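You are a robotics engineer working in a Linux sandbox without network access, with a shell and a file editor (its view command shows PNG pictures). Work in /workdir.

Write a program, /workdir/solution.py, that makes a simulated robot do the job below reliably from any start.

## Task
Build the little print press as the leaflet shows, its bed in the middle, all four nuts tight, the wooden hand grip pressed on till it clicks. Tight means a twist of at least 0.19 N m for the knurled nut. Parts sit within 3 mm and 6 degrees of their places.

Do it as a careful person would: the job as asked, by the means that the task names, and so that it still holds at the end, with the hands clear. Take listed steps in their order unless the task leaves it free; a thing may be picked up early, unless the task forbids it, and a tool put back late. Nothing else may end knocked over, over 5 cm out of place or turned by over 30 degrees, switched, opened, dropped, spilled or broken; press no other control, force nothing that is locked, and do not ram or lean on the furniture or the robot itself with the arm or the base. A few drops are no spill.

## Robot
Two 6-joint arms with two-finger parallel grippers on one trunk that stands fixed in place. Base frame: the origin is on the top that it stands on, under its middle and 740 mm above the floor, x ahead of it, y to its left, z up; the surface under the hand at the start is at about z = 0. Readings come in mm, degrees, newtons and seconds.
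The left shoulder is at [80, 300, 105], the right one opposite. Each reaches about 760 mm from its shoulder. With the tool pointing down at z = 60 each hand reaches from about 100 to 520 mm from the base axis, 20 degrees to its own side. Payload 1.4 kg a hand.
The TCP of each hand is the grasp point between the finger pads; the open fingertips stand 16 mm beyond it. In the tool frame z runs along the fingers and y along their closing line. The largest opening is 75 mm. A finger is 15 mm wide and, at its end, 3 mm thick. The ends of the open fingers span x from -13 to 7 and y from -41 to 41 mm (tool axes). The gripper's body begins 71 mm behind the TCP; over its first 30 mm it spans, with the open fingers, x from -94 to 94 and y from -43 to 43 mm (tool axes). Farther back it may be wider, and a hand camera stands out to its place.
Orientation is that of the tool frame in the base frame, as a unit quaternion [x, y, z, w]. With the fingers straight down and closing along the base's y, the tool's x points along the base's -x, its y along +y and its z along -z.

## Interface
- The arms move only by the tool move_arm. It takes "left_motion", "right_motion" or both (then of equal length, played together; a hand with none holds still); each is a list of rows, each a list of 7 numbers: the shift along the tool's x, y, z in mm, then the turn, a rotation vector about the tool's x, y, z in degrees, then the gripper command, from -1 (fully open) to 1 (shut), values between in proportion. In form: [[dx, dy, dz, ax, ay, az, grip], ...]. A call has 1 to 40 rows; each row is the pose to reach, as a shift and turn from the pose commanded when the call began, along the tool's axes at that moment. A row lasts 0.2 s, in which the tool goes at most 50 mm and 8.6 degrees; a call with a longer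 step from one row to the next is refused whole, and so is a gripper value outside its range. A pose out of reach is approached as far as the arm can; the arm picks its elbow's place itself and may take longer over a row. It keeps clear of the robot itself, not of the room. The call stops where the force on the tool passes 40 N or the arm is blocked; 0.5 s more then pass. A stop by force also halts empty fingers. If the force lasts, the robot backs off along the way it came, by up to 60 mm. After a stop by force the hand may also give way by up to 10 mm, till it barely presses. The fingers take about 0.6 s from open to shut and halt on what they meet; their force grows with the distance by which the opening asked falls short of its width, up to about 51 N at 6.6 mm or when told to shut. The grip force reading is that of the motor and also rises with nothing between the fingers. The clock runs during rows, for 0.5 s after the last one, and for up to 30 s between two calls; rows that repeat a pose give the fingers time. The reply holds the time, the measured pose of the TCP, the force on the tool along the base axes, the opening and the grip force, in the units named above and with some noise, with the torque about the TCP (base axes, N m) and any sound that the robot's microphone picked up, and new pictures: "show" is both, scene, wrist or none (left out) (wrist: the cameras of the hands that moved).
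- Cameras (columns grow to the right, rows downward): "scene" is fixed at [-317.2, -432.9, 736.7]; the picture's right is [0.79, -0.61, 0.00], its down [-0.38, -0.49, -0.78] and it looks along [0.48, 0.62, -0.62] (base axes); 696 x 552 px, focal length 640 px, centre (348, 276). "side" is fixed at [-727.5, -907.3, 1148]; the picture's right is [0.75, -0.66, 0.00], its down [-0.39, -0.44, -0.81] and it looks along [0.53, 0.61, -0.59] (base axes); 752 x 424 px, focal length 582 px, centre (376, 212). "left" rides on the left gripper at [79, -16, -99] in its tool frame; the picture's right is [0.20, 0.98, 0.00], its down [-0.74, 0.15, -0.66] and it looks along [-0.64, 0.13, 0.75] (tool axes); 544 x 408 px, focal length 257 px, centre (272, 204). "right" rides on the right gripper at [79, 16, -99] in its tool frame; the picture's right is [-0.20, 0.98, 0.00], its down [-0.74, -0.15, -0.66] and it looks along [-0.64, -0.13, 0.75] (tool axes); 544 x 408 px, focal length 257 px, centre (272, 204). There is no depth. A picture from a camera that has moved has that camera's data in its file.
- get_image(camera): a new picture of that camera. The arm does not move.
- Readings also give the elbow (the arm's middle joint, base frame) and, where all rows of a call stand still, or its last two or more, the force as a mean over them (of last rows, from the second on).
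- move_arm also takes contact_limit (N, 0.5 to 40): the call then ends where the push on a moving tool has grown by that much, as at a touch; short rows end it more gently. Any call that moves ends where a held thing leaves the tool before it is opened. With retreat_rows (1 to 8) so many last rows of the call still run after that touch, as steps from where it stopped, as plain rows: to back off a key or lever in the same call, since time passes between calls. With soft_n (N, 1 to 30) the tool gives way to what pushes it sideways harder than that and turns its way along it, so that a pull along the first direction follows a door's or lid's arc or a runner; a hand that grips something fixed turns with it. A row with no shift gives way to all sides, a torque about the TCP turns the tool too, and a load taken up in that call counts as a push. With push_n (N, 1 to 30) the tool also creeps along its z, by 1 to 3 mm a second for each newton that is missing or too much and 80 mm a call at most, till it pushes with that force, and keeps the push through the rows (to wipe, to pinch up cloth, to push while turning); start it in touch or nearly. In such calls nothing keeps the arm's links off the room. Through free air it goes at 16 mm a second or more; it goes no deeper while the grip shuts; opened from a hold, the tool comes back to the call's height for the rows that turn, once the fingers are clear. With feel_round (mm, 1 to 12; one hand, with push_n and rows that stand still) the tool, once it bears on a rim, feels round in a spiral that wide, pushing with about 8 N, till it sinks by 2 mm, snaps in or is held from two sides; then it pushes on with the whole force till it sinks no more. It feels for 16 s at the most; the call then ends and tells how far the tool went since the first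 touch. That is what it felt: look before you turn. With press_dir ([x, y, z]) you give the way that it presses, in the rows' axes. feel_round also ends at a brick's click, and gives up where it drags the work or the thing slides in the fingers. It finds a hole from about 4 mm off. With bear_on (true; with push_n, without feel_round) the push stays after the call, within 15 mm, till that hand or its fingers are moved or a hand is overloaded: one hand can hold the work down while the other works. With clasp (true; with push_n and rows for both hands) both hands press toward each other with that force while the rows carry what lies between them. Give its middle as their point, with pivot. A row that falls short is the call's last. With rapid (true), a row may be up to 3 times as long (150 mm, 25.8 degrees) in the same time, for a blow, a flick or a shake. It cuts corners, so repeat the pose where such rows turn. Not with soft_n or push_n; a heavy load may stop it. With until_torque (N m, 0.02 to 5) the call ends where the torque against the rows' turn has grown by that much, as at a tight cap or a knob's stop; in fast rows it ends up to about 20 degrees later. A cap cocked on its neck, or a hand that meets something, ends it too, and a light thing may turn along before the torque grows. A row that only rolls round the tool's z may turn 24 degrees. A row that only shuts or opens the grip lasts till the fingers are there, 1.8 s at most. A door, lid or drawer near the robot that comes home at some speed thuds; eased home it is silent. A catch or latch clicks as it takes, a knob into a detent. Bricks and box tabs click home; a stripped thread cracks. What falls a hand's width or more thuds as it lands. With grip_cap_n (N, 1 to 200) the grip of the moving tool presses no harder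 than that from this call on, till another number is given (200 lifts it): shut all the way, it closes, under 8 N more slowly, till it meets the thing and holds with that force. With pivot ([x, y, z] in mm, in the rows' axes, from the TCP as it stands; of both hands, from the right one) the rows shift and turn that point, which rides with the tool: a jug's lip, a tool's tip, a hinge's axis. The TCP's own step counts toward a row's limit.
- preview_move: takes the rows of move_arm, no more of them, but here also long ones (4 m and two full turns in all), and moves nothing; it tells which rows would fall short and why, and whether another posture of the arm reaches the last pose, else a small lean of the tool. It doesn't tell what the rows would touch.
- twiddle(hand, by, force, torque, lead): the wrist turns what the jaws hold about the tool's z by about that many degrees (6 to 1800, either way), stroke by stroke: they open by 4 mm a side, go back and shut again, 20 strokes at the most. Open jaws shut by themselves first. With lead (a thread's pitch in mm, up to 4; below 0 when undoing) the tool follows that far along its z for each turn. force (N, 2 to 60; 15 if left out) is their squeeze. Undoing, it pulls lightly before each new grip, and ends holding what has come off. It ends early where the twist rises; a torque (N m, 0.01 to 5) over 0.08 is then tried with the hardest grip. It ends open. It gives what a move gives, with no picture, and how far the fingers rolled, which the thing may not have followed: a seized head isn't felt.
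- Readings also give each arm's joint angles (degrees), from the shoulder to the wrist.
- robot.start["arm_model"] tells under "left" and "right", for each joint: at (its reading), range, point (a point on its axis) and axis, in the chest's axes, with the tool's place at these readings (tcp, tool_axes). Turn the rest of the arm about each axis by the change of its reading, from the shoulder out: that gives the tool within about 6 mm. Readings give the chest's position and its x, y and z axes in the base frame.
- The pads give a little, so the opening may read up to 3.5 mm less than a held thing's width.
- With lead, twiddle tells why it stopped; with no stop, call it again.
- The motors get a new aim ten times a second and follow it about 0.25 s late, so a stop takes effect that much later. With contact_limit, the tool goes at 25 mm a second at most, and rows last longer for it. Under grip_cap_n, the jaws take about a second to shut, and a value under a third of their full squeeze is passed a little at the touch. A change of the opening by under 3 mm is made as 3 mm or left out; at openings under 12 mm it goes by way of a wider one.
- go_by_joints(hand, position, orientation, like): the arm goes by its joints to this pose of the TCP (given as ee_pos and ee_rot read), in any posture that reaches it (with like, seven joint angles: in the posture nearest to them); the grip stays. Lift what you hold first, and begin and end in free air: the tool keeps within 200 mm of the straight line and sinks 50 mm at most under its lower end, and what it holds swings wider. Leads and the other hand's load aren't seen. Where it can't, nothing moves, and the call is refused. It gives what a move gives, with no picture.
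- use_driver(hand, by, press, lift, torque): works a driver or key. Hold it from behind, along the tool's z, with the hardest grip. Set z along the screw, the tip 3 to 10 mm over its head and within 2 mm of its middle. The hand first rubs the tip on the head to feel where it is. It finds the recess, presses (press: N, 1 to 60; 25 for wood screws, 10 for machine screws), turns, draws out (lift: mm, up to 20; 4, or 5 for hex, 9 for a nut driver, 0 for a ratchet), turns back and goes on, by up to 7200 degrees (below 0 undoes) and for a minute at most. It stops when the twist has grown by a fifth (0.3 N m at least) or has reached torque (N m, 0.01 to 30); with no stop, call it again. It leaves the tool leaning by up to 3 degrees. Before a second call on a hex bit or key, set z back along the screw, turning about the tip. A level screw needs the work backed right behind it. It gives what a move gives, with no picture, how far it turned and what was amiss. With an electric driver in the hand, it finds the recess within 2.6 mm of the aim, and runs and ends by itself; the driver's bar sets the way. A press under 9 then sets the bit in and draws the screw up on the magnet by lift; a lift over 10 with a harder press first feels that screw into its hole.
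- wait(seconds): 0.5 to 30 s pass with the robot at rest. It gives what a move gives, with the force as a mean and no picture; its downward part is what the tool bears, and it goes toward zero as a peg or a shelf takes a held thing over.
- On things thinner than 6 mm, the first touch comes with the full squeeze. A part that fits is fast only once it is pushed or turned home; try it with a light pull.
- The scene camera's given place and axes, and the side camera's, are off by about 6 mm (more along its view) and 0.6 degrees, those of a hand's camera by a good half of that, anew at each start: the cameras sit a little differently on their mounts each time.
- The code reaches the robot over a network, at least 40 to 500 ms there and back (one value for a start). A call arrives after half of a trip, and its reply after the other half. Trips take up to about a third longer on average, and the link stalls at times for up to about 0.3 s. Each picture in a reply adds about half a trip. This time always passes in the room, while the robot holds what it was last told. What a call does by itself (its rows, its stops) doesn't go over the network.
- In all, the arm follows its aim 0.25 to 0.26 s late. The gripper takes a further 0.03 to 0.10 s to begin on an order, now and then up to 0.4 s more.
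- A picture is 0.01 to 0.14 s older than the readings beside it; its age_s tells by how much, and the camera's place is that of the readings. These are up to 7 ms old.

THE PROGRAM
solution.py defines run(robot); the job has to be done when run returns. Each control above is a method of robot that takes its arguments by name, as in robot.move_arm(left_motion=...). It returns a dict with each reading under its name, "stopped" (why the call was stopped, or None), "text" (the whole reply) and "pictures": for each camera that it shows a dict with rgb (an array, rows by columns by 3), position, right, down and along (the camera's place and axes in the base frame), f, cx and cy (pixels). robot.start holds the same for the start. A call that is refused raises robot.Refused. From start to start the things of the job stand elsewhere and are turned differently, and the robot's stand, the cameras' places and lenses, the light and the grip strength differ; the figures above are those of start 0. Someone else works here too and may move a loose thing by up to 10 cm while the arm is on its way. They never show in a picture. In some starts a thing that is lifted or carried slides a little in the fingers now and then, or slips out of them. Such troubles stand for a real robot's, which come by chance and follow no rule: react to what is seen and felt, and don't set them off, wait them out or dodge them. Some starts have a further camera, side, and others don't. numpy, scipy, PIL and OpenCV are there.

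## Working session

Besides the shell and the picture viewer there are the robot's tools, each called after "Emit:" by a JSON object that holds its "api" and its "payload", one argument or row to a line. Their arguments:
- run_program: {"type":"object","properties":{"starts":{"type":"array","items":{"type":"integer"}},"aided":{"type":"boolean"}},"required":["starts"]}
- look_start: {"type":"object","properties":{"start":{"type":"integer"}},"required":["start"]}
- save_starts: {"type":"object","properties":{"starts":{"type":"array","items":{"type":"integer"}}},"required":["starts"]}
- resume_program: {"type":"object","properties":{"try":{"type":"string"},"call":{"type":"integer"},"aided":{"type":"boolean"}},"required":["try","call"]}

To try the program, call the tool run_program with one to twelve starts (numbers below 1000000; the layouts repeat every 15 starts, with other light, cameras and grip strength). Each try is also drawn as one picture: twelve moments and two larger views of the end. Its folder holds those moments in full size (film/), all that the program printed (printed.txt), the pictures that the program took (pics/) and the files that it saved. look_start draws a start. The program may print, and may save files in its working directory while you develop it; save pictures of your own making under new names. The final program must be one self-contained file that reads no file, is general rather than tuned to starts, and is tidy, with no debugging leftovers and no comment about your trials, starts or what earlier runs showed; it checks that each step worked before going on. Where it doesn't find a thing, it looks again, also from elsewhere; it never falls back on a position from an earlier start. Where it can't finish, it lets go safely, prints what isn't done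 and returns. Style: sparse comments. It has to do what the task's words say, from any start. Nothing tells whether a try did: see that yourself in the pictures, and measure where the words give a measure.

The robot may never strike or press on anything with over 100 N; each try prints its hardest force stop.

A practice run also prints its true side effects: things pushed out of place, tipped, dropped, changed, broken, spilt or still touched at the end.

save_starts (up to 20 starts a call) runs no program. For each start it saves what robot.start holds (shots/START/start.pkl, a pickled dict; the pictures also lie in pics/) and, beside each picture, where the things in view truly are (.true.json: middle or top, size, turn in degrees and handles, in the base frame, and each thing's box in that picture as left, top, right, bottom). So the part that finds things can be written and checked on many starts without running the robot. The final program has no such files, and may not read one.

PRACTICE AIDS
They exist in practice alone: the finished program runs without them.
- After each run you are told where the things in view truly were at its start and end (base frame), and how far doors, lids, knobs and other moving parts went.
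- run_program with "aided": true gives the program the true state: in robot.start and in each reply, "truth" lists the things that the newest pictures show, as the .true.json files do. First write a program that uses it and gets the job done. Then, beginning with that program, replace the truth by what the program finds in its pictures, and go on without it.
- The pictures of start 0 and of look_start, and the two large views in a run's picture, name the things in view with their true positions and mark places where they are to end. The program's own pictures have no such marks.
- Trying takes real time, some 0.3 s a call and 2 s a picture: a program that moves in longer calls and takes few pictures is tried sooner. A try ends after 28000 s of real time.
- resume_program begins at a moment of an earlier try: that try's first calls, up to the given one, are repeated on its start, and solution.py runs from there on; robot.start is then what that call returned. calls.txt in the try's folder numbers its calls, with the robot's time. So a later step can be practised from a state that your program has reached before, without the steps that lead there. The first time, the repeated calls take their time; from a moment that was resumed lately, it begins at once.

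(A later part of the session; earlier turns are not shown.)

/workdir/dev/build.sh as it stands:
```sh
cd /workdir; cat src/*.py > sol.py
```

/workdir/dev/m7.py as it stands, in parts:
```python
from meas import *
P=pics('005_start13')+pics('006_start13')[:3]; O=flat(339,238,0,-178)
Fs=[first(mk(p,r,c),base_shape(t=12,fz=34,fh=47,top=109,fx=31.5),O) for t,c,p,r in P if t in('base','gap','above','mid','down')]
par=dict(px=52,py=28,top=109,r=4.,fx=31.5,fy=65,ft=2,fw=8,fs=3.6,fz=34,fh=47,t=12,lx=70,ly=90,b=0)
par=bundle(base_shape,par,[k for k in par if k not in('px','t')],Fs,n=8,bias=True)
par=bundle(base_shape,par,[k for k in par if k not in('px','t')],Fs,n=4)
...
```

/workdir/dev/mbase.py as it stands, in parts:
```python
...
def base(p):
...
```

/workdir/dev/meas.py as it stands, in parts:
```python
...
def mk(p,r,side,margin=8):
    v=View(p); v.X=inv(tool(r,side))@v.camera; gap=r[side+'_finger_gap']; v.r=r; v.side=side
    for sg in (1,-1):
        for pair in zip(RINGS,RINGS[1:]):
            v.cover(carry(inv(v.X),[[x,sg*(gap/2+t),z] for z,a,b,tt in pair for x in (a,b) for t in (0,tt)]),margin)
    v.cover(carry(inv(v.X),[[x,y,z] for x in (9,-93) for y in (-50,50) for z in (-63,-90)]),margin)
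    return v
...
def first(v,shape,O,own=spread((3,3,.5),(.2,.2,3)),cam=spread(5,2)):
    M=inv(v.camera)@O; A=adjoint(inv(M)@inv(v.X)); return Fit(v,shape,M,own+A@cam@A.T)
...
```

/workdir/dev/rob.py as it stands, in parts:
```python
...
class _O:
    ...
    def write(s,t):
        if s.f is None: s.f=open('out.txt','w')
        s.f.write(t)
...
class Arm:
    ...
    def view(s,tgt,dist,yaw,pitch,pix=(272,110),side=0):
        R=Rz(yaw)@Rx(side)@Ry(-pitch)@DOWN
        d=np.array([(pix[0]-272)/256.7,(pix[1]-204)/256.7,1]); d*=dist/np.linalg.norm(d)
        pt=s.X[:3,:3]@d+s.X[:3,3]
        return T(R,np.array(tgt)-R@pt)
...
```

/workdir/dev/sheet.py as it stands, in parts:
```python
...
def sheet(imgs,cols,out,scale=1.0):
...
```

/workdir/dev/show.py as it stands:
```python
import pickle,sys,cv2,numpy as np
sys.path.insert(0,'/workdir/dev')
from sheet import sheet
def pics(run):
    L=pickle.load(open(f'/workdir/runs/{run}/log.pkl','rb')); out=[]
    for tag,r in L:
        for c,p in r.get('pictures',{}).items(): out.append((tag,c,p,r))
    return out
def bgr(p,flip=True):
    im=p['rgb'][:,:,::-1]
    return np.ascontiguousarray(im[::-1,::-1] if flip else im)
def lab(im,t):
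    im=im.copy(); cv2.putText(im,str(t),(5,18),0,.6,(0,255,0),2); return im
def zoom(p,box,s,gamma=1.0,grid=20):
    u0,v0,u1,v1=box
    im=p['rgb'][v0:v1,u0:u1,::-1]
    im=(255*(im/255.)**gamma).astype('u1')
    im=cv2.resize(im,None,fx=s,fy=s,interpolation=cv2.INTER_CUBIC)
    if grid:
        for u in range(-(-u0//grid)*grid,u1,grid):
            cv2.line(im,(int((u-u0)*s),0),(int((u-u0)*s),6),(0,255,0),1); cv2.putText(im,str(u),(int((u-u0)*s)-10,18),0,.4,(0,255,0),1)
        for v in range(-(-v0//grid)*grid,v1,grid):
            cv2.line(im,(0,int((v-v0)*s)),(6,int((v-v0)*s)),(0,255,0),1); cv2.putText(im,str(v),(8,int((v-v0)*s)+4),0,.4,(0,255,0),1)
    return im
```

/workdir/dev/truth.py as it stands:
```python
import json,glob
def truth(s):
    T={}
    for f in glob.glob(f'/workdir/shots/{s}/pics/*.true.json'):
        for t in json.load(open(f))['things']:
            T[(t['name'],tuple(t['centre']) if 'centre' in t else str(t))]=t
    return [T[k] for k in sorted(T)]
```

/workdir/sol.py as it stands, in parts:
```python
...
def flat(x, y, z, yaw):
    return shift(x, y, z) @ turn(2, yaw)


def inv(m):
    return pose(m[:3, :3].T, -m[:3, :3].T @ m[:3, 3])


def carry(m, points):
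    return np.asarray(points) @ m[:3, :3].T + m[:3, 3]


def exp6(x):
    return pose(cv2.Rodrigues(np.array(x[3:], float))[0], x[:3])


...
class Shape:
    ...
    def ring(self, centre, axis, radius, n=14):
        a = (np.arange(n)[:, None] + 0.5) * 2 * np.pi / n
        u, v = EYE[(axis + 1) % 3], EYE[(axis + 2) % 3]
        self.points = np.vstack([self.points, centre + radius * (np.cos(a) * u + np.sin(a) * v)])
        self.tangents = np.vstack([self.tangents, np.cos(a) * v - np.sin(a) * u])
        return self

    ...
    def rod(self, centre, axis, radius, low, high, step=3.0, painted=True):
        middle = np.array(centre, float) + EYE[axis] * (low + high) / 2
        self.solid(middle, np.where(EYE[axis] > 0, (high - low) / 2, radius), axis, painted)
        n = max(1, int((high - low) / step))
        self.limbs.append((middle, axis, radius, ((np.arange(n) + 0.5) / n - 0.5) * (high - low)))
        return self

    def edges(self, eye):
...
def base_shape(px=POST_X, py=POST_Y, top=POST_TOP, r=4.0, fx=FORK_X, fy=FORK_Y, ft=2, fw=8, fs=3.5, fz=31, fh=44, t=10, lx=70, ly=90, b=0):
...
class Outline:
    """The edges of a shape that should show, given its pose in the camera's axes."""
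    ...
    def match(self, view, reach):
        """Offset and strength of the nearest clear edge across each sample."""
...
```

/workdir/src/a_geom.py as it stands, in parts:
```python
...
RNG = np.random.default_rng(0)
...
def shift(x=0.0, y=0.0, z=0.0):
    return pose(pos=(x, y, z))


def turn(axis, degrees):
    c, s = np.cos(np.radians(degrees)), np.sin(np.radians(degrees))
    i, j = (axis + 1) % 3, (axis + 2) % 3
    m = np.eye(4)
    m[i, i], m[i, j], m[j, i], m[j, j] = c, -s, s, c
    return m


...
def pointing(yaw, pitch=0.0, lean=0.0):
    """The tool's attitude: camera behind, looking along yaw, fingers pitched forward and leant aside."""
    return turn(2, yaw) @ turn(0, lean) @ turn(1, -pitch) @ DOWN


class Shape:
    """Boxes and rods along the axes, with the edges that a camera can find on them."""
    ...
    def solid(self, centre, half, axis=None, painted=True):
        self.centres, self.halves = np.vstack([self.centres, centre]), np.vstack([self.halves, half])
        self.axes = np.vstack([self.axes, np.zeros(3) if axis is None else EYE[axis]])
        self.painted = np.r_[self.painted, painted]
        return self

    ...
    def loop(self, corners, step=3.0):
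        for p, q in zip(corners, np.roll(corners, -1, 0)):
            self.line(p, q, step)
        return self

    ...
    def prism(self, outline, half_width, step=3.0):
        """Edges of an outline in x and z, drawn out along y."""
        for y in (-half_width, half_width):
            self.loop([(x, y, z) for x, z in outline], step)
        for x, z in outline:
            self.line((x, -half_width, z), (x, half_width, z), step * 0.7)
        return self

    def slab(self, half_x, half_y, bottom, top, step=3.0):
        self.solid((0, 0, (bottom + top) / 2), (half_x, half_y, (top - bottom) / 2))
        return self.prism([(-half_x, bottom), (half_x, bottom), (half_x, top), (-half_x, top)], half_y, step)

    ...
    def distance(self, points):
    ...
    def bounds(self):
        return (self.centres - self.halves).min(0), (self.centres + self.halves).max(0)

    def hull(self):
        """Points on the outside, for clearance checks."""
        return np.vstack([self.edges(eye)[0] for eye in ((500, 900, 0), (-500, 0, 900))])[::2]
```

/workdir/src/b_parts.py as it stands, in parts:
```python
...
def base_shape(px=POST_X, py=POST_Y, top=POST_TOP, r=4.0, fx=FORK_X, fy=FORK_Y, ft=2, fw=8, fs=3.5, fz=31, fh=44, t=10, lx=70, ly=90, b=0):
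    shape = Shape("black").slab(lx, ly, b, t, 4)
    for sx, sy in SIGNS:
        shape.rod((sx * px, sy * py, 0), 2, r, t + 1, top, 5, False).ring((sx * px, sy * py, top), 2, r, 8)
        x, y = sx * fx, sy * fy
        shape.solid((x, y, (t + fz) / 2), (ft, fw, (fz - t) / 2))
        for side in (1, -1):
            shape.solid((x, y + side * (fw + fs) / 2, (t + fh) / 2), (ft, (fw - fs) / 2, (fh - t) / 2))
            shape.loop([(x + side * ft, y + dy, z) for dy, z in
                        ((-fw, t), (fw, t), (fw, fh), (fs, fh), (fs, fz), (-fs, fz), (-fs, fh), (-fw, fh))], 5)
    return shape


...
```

View /workdir/v/a.png

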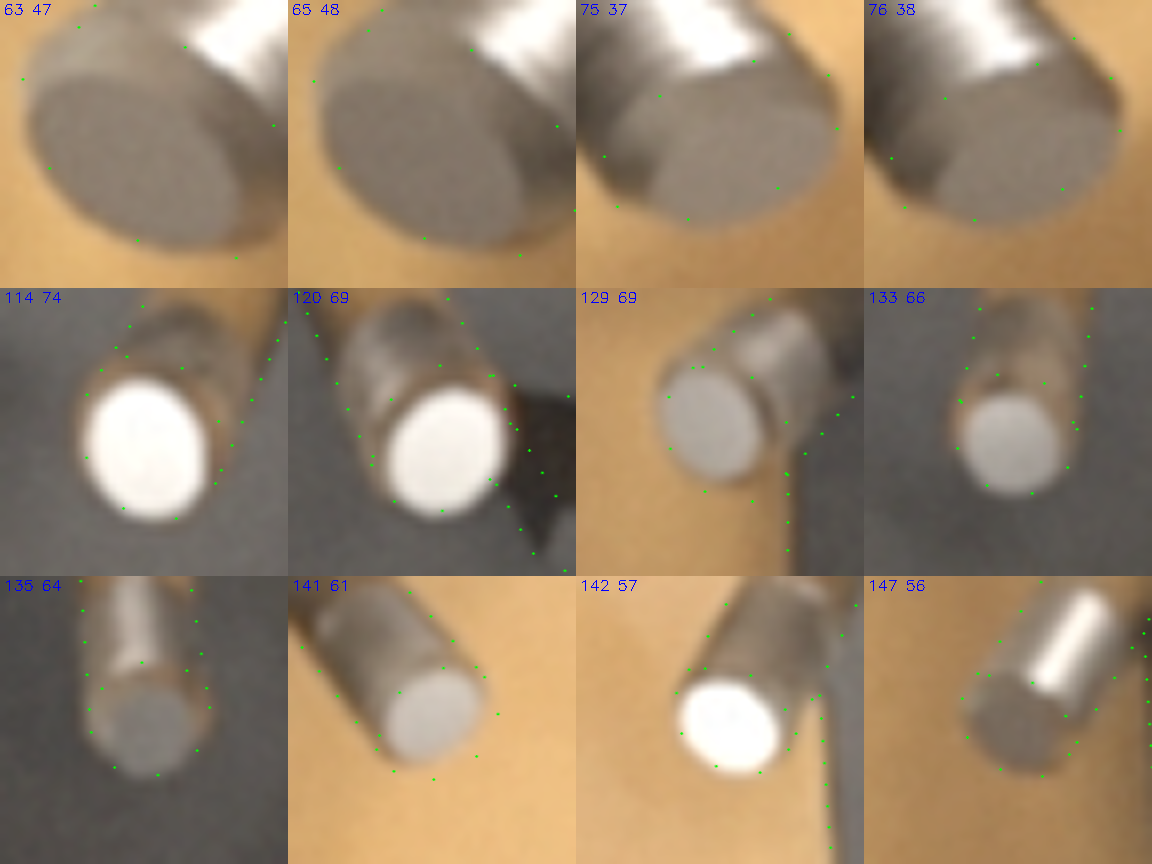

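```bash
cd /workdir; python - <<'E'
s=open('src/b_parts.py').read()
s=s.replace('b=0):','b=0, tr=3.2):').replace("shape.rod((sx * px, sy * py, 0), 2, r, t + 1, top, 5, False).ring((sx * px, sy * py, top), 2, r, 8)",
"shape.rod((sx * px, sy * py, 0), 2, r, t + 1, top - 3, 4, False).ring((sx * px, sy * py, top), 2, tr, 14)")
open('src/b_parts.py','w').write(s)
E
sh dev/build.sh; cd dev; sed -i 's/ly=90,b=0)/ly=90,b=0,tr=3.2)/; s/,n=8,bias=True)/,n=8,reach=3)/' m7.py; python m7.py
```

```text
py=28.04(0.01) top=106.91(0.05) r=3.91(0.01) fx=31.23(0.01) fy=64.90(0.02) ft=2.37(0.01) fw=8.21(0.02) fs=3.61(0.04) fz=33.75(0.12) fh=46.66(0.07) lx=69.28(0.02) ly=89.55(0.03) b=-0.45(0.05) tr=2.97(0.01) bias -0.00 rms 0.252
py=28.05(0.01) top=106.81(0.05) r=3.92(0.01) fx=31.22(0.01) fy=64.90(0.02) ft=2.38(0.01) fw=8.21(0.02) fs=3.61(0.04) fz=33.71(0.12) fh=46.61(0.07) lx=69.25(0.02) ly=89.54(0.03) b=-0.62(0.05) tr=2.97(0.01) bias -0.00 rms 0.253
[-0.38 -0.37  0.54 -1.63  0.05 -0.07  0.   -0.   -0.    0.   -0.    0.   -4.44  1.09 -0.29 -0.14  0.24 -0.77 -0.18  0.07  0.15] 174.18254482124973
[-0.37 -1.19  1.79 -1.52  0.03 -0.1   0.    0.11 -0.23  1.08  0.86 -0.01 -3.55  0.85 -0.3  -0.2  -0.19 -0.27 -0.2   0.04  0.18] 144.10431285898107
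[-11.37   8.09  -0.61  77.32   0.92 -11.1 ] [-0.1   1.15 -0.43  0.09 -0.02 -0.12]
[-16.03 -13.29  19.69  69.57   4.08 -15.41] [-0.12  0.11 -0.23  0.15  0.   -0.05]
[-25.69 -34.83  33.36  68.4   10.1  -23.27] [-1.36 -0.66 -0.86  0.01  0.35 -0.03]
[-12.46   2.41   5.97  78.65   4.57 -56.95] [ 0.61  0.5   0.36  0.18 -0.28  0.19]
[ -10.63    2.91    5.36   82.62    4.78 -100.42] [ 0.7   1.1   0.18  0.22 -0.18  0.23]
[-25.92  -4.12  11.81  79.36   9.2  -70.88] [ 1.15 -0.23 -0.23 -0.11 -0.02 -0.17]
[-12.57   2.08   6.17  77.77  -2.54  31.79] [-0.16 -0.23 -0.26  0.11 -0.01  0.17]
[-14.27   3.31   4.8   80.61  -4.61  75.43] [ 0.01  0.09 -0.15  0.02 -0.03 -0.05]
[  6.62   3.02   4.66  84.66 -19.42  96.94] [ 1.28 -0.18 -0.3  -0.13 -0.28  0.15]
[-10.46   0.64   7.36  83.56  -5.05 104.45] [-0.15 -0.06  0.33  0.14 -0.12 -0.14]
[-27.65  10.78  -3.27  82.43  -0.36 -27.3 ] [ 0.03 -0.03  0.47 -0.2  -0.08 -0.16]
[-27.81  10.63  -3.13  82.29  -0.15 -27.81] [ 0.07 -0.09  0.53 -0.24  0.03 -0.12]
[-27.64  10.73  -3.23  82.39  -0.2  -27.75] [ 0.4  -0.64  0.54 -0.24 -0.04  0.04]
[-27.64  10.73  -3.23  82.39  -0.2  -27.75] [ 0.41 -0.67  0.58 -0.26 -0.03  0.04]
[-27.58  10.68  -3.17  82.33  -0.3  -27.7 ] [ 0.39 -0.65  0.65 -0.38 -0.03  0.05]
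[  9.36   3.06   5.68  81.24   0.16 -82.1 ] [-0.55  1.06 -0.16  0.24  0.23  0.07]
[  9.74   4.38  23.6   62.09   0.09 -82.04] [-0.81 -0.33 -0.52  0.18  0.18  0.11]
[  9.74   4.54  23.92  61.73  -0.13 -81.88] [-1.67 -0.35 -0.48  0.2   0.33 -0.21]
```

View /workdir/v/a.png

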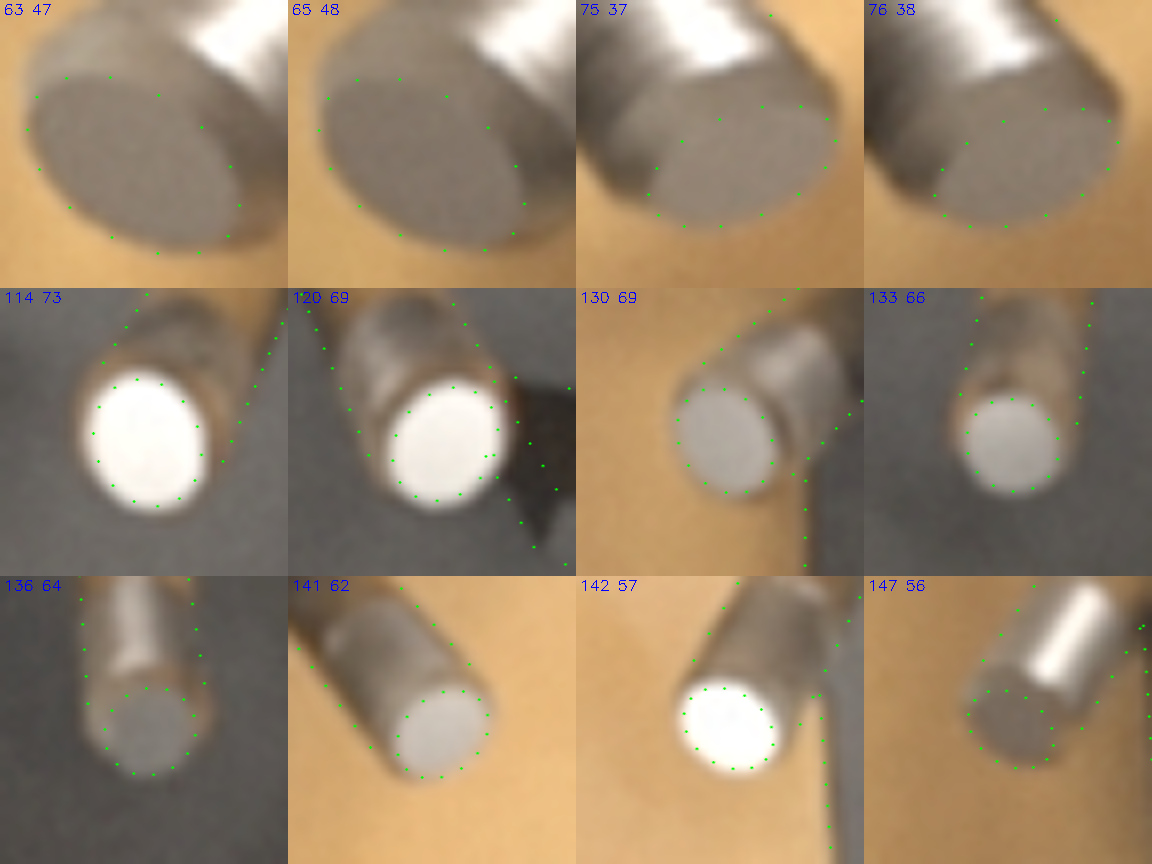

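```bash
cd /workdir/dev; cat > m8.py <<'E'
from meas import *
import sol
from scipy.optimize import least_squares
P=pics('005_start13')+pics('006_start13')[:3]; O=flat(339,238,0,-178)
par=dict(px=52,py=28,top=107,r=3.92,fx=31.2,fy=64.9,ft=2.38,fw=8.2,fs=3.6,fz=33.7,fh=46.6,t=12,lx=69.25,ly=89.5,b=-.6,tr=3.0)
Fs=[first(mk(p,r,c),base_shape(**par),O) for t,c,p,r in P if t in('base','gap','above','mid','down')]
# collect matches once, then solve everything nonlinear
D=[]
for f in Fs:
    L=Outline(f.view,f.shape,f.seen,()); off,st=L.match(f.view,1.5); eye=inv(f.seen)[:3,3]
    P0=f.shape.edges(eye)[0]; idx=np.linalg.norm(P0[None]-L.points[:,None],axis=2).argmin(1); dP=[]
    for k in par:
        for e in (1e-3,-1e-3):
            P1=base_shape(**{**par,k:par[k]+e}).edges(eye)[0]
            if len(P1)==len(P0): break
        dP.append((P1[idx]-L.points)/e if len(P1)==len(P0) else 0*L.points)
    D.append((L.points,np.array(dP),L.uv+off[:,None]*L.normals,L.normals,st))
n=len(par); fixed=np.array([k in('px','t') for k in par])
def res(x,free):
    out=[]; c=x[n:n+5]*free
    for j,(f,(p,dP,uv,nr,st)) in enumerate(zip(Fs,D)):
        q=carry(f.seen@exp6(x[n+5+6*j:n+11+6*j]),p+np.tensordot(x[:n]*~fixed,dP,1)); a=q[:,:2]/q[:,2:]; r2=(a**2).sum(1,keepdims=True)
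        out.append((((a*(1+c[1]*r2)*256.7*(1+c[0])*(1,1+c[4])+f.view.centre+c[2:4])-uv)*nr).sum(1)*st)
    return np.r_[np.concatenate(out),x[:n+5]*.01]
for free in ([0,0,0,0,0],[1,0,0,0,0],[1,1,0,0,0],[1,1,1,1,1]):
    s=least_squares(res,np.zeros(n+5+6*len(Fs)),args=(np.array(free),),loss='cauchy',f_scale=.3,max_nfev=12,x_scale='jac')
    print(round(s.cost,1),np.round(s.x[n:n+5],4).tolist(),{k:round(float(v+d),2) for (k,v),d in zip(par.items(),s.x)})
E
time python m8.py
```

```text
232.0 [0.0, -0.0, -0.0, 0.0, 0.0] {'px': 52.0, 'py': 28.04, 'top': 106.96, 'r': 3.92, 'fx': 31.22, 'fy': 64.9, 'ft': 2.37, 'fw': 8.22, 'fs': 3.58, 'fz': 33.81, 'fh': 46.66, 't': 12.0, 'lx': 69.3, 'ly': 89.54, 'b': -0.45, 'tr': 2.97}
232.0 [0.0004, -0.0, -0.0, -0.0, -0.0] {'px': 52.0, 'py': 28.04, 'top': 106.97, 'r': 3.92, 'fx': 31.22, 'fy': 64.9, 'ft': 2.37, 'fw': 8.22, 'fs': 3.58, 'fz': 33.81, 'fh': 46.67, 't': 12.0, 'lx': 69.29, 'ly': 89.54, 'b': -0.45, 'tr': 2.97}
230.1 [-0.0032, -0.005, 0.0, -0.0, -0.0] {'px': 52.0, 'py': 28.03, 'top': 106.81, 'r': 3.93, 'fx': 31.25, 'fy': 64.93, 'ft': 2.38, 'fw': 8.22, 'fs': 3.6, 'fz': 33.78, 'fh': 46.6, 't': 12.0, 'lx': 69.35, 'ly': 89.6, 'b': -0.61, 'tr': 2.97}
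225.3 [-0.0081, 0.0016, 0.3185, -4.7209, 0.0041] {'px': 52.0, 'py': 28.03, 'top': 105.85, 'r': 3.93, 'fx': 31.28, 'fy': 64.99, 'ft': 2.38, 'fw': 8.22, 'fs': 3.6, 'fz': 33.59, 'fh': 46.31, 't': 12.0, 'lx': 69.4, 'ly': 89.65, 'b': -1.07, 'tr': 2.97}
real	0m33.062s
user	0m46.563s
sys	0m0.543s
```

```bash
cd /workdir
cp src/b_parts.py dev/parts_param.txt
cat > src/b_parts.py <<'E'


# ---------------------------------------------------------------- the kit

PLATE, POST_TOP = 12.0, 107.0
POST_X, POST_Y, FORK_X, FORK_Y = 52.0, 28.0, 31.2, 64.9
SIGNS = list(itertools.product((1, -1), repeat=2))


def base_shape():
    shape = Shape("black").slab(69.3, 89.5, -0.5, PLATE, 4)
    floor, top = PLATE + 21.8, PLATE + 34.6
    fork = ((-8.2, PLATE), (8.2, PLATE), (8.2, top), (3.6, top), (3.6, floor), (-3.6, floor), (-3.6, top), (-8.2, top))
    for sx, sy in SIGNS:
        x, y = sx * POST_X, sy * POST_Y
        shape.rod((x, y, 0), 2, 3.95, PLATE + 1, POST_TOP - 3, 4, False).ring((x, y, POST_TOP), 2, 3.0, 14)
        shape.solid((x, y, POST_TOP - 1.5), (3.3, 3.3, 1.5), 2, False)
        x, y = sx * FORK_X, sy * FORK_Y
        shape.solid((x, y, (PLATE + floor) / 2), (2.4, 8.2, (floor - PLATE) / 2), painted=False)
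        for side in (1, -1):
            shape.solid((x, y + side * 5.9, (PLATE + top) / 2), (2.4, 2.3, (top - PLATE) / 2), painted=False)
            shape.loop([(x + side * 2.4, y + dy, z) for dy, z in fork], 5)
    return shape


def block_shape(colour, height, notch):
    shape = Shape(colour).solid((0, 0, (height - notch) / 2), (40, 8, (height - notch) / 2))
    cut = [(4.6, height), (4.6, height - notch), (-4.6, height - notch), (-4.6, height)] if notch else []
    shape.prism([(-39.85, 0), (39.85, 0), (39.85, height)] + cut + [(-39.85, height)], 7.88, 2.5)
    for side in (1, -1):
        if notch:
            shape.solid((side * 22.3, 0, height - notch / 2), (17.7, 8, notch / 2))
        shape.ring((side * POST_Y, 0, height), 2, 4.7, 20)
    return shape


def roller_shape(colour, radius, half, pin, back, front):
    shape = Shape(colour).rod((0, 0, 0), 0, radius, -half, half, 2.5)
    for side, end in ((-1, back), (1, front)):
        shape.ring((side * half, 0, 0), 0, radius, int(2.5 * radius)).ring((side * end, 0, 0), 0, pin, 10)
        shape.rod((0, 0, 0), 0, pin, *sorted((side * half, side * end)), 2.5, False)
    return shape


def bed_shape():
    return Shape("clay").slab(85.8, 27.75, 0, 8).loop([(30.8, 18.6, 8), (-30.8, 18.6, 8), (-30.8, -18.6, 8), (30.8, -18.6, 8)])


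def nut_shape():
    shape = Shape("black").rod((0, 0, 0), 2, 12.8, 6, 16, 2).solid((0, 0, 3), (8, 8, 3), 2)
    return shape.ring((0, 0, 16), 2, 12.8, 40).ring((0, 0, 6), 2, 12.8, 40).ring((0, 0, 16), 2, 4.5, 20)


def wheel_shape():
    shape = Shape("walnut").rod((0, 0, 0), 0, 26, -9.5, 9.5, 2).ring((-9.5, 0, 0), 0, 4.4, 16)
    shape.rod((0, 0, 0), 0, 9.8, 9.5, 13.7, 2, False).ring((13.7, 0, 0), 0, 9.8, 20)
    return shape.ring((-9.5, 0, 0), 0, 26, 50).ring((9.5, 0, 0), 0, 26, 50)


def rack_shape():
    """The board and cradles round the brass roller."""
    shape = Shape().solid((0, 25, 2.5), (66, 115, 2.5))
    for side, (y, x) in itertools.product((1, -1), ((-60, 49), (0, 49), (55, 33), (105, 33))):
        shape.solid((side * x, y, 13), (4, 8, 13))
    return shape


def leaflet_shape():
    return Shape("paper").slab(2, 210, 0, 297, 8)


class Kind:
    """A sort of part. Its x runs along it, and the fingers always close along its y.

    levels: heights of its origin where it may lie. along, lows: where the fingertips may take it.
    turns: the turns that leave it as it was. seats: its places on the base. entry: how far from
    its seat it first meets its guides.
    """

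    def __init__(self, name, shape, count=1, levels=(0,), width=0, along=(0,), lows=(), turns=((0, 0), (180, 0)),
                 seats=(), entry=0.0, stand=None):
        self.name, self.shape, self.count, self.levels, self.width = name, shape, count, levels, width
        self.seats, self.entry, self.stand = seats, entry, stand
        self.turns = [(turn(2, yaw) @ turn(0, roll), abs(roll) / 20) for yaw, roll in turns]
        self.rolls = any(roll for yaw, roll in turns)
        self.size = np.ptp(shape.bounds(), axis=0).max()
        self.core, self.hull = shape.core(), shape.hull()
        self.grips = []
        for yaw in (0,) if any(yaw for yaw, roll in turns) else (0, 180):
            for s, low, pitch in itertools.product(along, lows, PITCHES):
                attitude = pointing(yaw, pitch)
                tips = carry(attitude, [(7.5, 0, 16), (-5, 0, 16), (-17, 0, 2)])[:, 2].min()
                grip = shift(s - 10 * attitude[0, 2], 0, low - tips) @ attitude
                cost = abs(s - along[0]) / 18 + abs(low - lows[0]) / 6 + (abs(pitch - 10) / 22) ** 1.5
                self.grips.append((cost, grip))
        self.grips.sort(key=lambda option: option[0])


PITCHES = (-45, -30, -20, -10, 0, 8, 15, 22, 30, 40, 50)
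ROLLS = (0, 15, -15, 30, -30)
ROLLING = tuple(itertools.product((0, 180), ROLLS))
BLOCK_ALONG = (0, 8, -8, 16, -16)


def block_seats(level):
    return [flat(side * POST_X, 0, PLATE + level, 90) for side in (1, -1)]


BASE = Kind("press base", base_shape())
LEAFLET = Kind("leaflet", leaflet_shape())
SHORT = Kind("short bearing block", block_shape("teal", 21.9, 8.7), 2, (0,), 16, BLOCK_ALONG, (10, 13),
             seats=block_seats(0), entry=POST_TOP - PLATE)
GUIDE = Kind("white guide roller", roller_shape("white", 5.6, 27.6, 2.7, 38, 38), 2, (11, 21, 6), 12, (0, 10, -10), (-3.5,),
             ROLLING, [flat(0, side * FORK_Y, PLATE + 24.8, 0) for side in (1, -1)], 16)
STEEL = Kind("steel roller", roller_shape("grey", 12.9, 42.4, 3.9, 61, 61), 1, (22, 13), 26, (0, 7, -7, 14), (-8, -6),
             ROLLING, [flat(0, 0, PLATE + 17.6, 0)], 17)
BED = Kind("bed", bed_shape(), 1, (13, 0), 56, (0, 15, -15, 30, -30, 42, -42, 48, -48), (-2.5, 2),
           seats=[flat(0, 0, PLATE + 30.7, 90)], entry=4, stand=Shape().solid((0, 0, 6), (60, 22, 6)))
LINO = Kind("lino block", Shape("grey").slab(29.9, 17.9, 0, 8, 2), 1, (0,), 36, (0, 10, -10), (4,),
            seats=[flat(0, 0, PLATE + 36.0, 90)], entry=3)
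TALL = Kind("tall bearing block", block_shape("red", 38.4, 8.4), 2, (0,), 16, BLOCK_ALONG, (22, 27),
            seats=block_seats(22), entry=POST_TOP - PLATE - 22)
BRASS = Kind("brass roller", roller_shape("brass", 12.9, 42.3, 3.9, 60.6, 80), 1, (22, 13), 26, (0, 7, -7, 14, -14), (-8, -6),
             tuple((0, roll) for roll in ROLLS), [flat(0, 0, PLATE + 56.1, yaw) for yaw in (0, 180)], 17.5, rack_shape())
YOKE = Kind("yoke", block_shape("yellow", 19.8, 0), 2, (0,), 16, BLOCK_ALONG, (11,),
            seats=block_seats(60.5), entry=POST_TOP - PLATE - 60.5)
NUT = Kind("nut", nut_shape(), 4, (0,), 25, (0,), (7,), tuple((yaw, 0) for yaw in range(0, 360, 20)),
           [shift(sx * POST_X, sy * POST_Y, PLATE + 80.5) for sx, sy in SIGNS], POST_TOP - PLATE - 80.5)
WHEEL = Kind("hand grip", wheel_shape(), 1, (35, 26), 52, (0,), (-8,), ((0, 0), (0, 30), (0, -30)),
             [flat(side * 72.5, 0, PLATE + 56.1, 90 - 90 * side) for side in (1, -1)], 17,
             Shape().solid((0, 0, 9), (17, 30, 9)))
PARTS = (SHORT, GUIDE, STEEL, BED, LINO, TALL, BRASS, YOKE, NUT, WHEEL)
E
python - <<'E'
s=open('/workdir/src/a_geom.py').read()
s=s.replace('''    def hull(self):''','''    def core(self):
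        """Points spread through the painted solids."""
        points = RNG.uniform(*self.bounds(), (6000, 3))
        paint = Shape()
        for i in np.flatnonzero(self.painted):
            paint.solid(self.centres[i], self.halves[i], self.axes[i].argmax() if self.axes[i].any() else None)
        return points[paint.distance(points) < 0][:400]

    def hull(self):''')
open('/workdir/src/a_geom.py','w').write(s)
E
cd dev; cat top.py; cat > t4.py <<'E'
from meas import *
from truth import truth
ims=[]
for s in range(15):
    st=pickle.load(open(f'/workdir/shots/{s}/start.pkl','rb')); T=truth(s)
    bed=[t for t in T if 'bed' in t['name']][0]['centre']; br=[t for t in T if 'brass' in t['name']][0]['centre']
    print(s,'y0',br[1]+225,'bed',bed[:2],'ymax',max(t['centre'][1] for t in T)-br[1]-225,'ymin',min(t['centre'][1] for t in T)-br[1]-225,'xmax',max(t['centre'][0] for t in T),[ (t['centre'][:2],t['yaw']) for t in T if 'base' in t['name']][0])
    if s in (2,4,5,6,8,10): ims.append(cv2.resize(st['pictures']['scene']['rgb'][:,:,::-1],None,fx=.7,fy=.7,interpolation=cv2.INTER_AREA))
sheet(ims,3,'/workdir/v/a.png')
E
sh build.sh; python t4.py
```

```text
from rob import *
import cv2
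def topview(pic,z=0,x=(-100,750),y=(-750,750),s=1.0):
    X,Y=np.meshgrid(np.arange(x[1],x[0],-1/s),np.arange(y[1],y[0],-1/s),indexing='ij')
    P=np.stack([X,Y,0*X+z],-1)-pic['position']
    w=P@pic['along']; w[w<1]=1e-3
    u=P@pic['right']/w*pic['f']+pic['cx']-.5; v=P@pic['down']/w*pic['f']+pic['cy']-.5
    im=cv2.remap(np.ascontiguousarray(pic['rgb'][:,:,::-1]),u.astype('f4'),v.astype('f4'),cv2.INTER_LINEAR)
    for gx in range(-100,800,100):
        cv2.line(im,(0,int((x[1]-gx)*s)),(im.shape[1],int((x[1]-gx)*s)),(255,255,0) if gx==500 else (90,90,90),1)
    for gy in range(-700,800,100):
        cv2.line(im,(int((y[1]-gy)*s),0),(int((y[1]-gy)*s),im.shape[0]),(255,255,0) if gy==0 else (90,90,90),1)
    return im
0 y0 200.0 bed [370.0, 510.0] ymax 469.0 ymin -311.0 xmax 472.0 ([228.0, 177.0], -38.0)
1 y0 -50.0 bed [315.0, 268.0] ymax 487.0 ymin -482.0 xmax 433.0 ([199.0, -79.0], -83.0)
2 y0 0.0 bed [370.0, 310.0] ymax 409.0 ymin -490.0 xmax 515.0 ([348.0, 7.0], -84.0)
3 y0 0.0 bed [370.0, 310.0] ymax 474.0 ymin -386.0 xmax 465.0 ([330.0, 34.0], -3.0)
4 y0 150.0 bed [376.0, 458.0] ymax 365.0 ymin -424.0 xmax 500.0 ([300.0, 113.0], -89.0)
5 y0 100.0 bed [370.0, 410.0] ymax 426.0 ymin -448.0 xmax 474.0 ([295.0, 100.0], -90.0)
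6 y0 0.0 bed [365.0, 305.0] ymax 445.0 ymin -440.0 xmax 442.0 ([201.0, 27.0], -111.0)
7 y0 -100.0 bed [370.0, 210.0] ymax 450.0 ymin -329.0 xmax 548.0 ([218.0, -70.0], -88.0)
8 y0 0.0 bed [370.0, 310.0] ymax 446.0 ymin -348.0 xmax 444.0 ([288.0, -18.0], -91.0)
9 y0 0.0 bed [370.0, 310.0] ymax 450.0 ymin -432.0 xmax 467.0 ([305.0, 26.0], 54.0)
10 y0 -200.0 bed [370.0, 110.0] ymax 480.0 ymin -445.0 xmax 494.0 ([304.0, -207.0], -85.0)
11 y0 100.0 bed [320.0, 410.0] ymax 481.0 ymin -342.0 xmax 433.0 ([287.0, 86.0], 93.0)
12 y0 0.0 bed [369.0, 303.0] ymax 449.0 ymin -375.0 xmax 503.0 ([238.0, -9.0], 124.0)
13 y0 200.0 bed [370.0, 516.0] ymax 467.0 ymin -404.0 xmax 536.0 ([339.0, 238.0], -178.0)
14 y0 -200.0 bed [371.0, 116.0] ymax 316.0 ymin -465.0 xmax 420.0 ([358.0, -203.0], 171.0)
```

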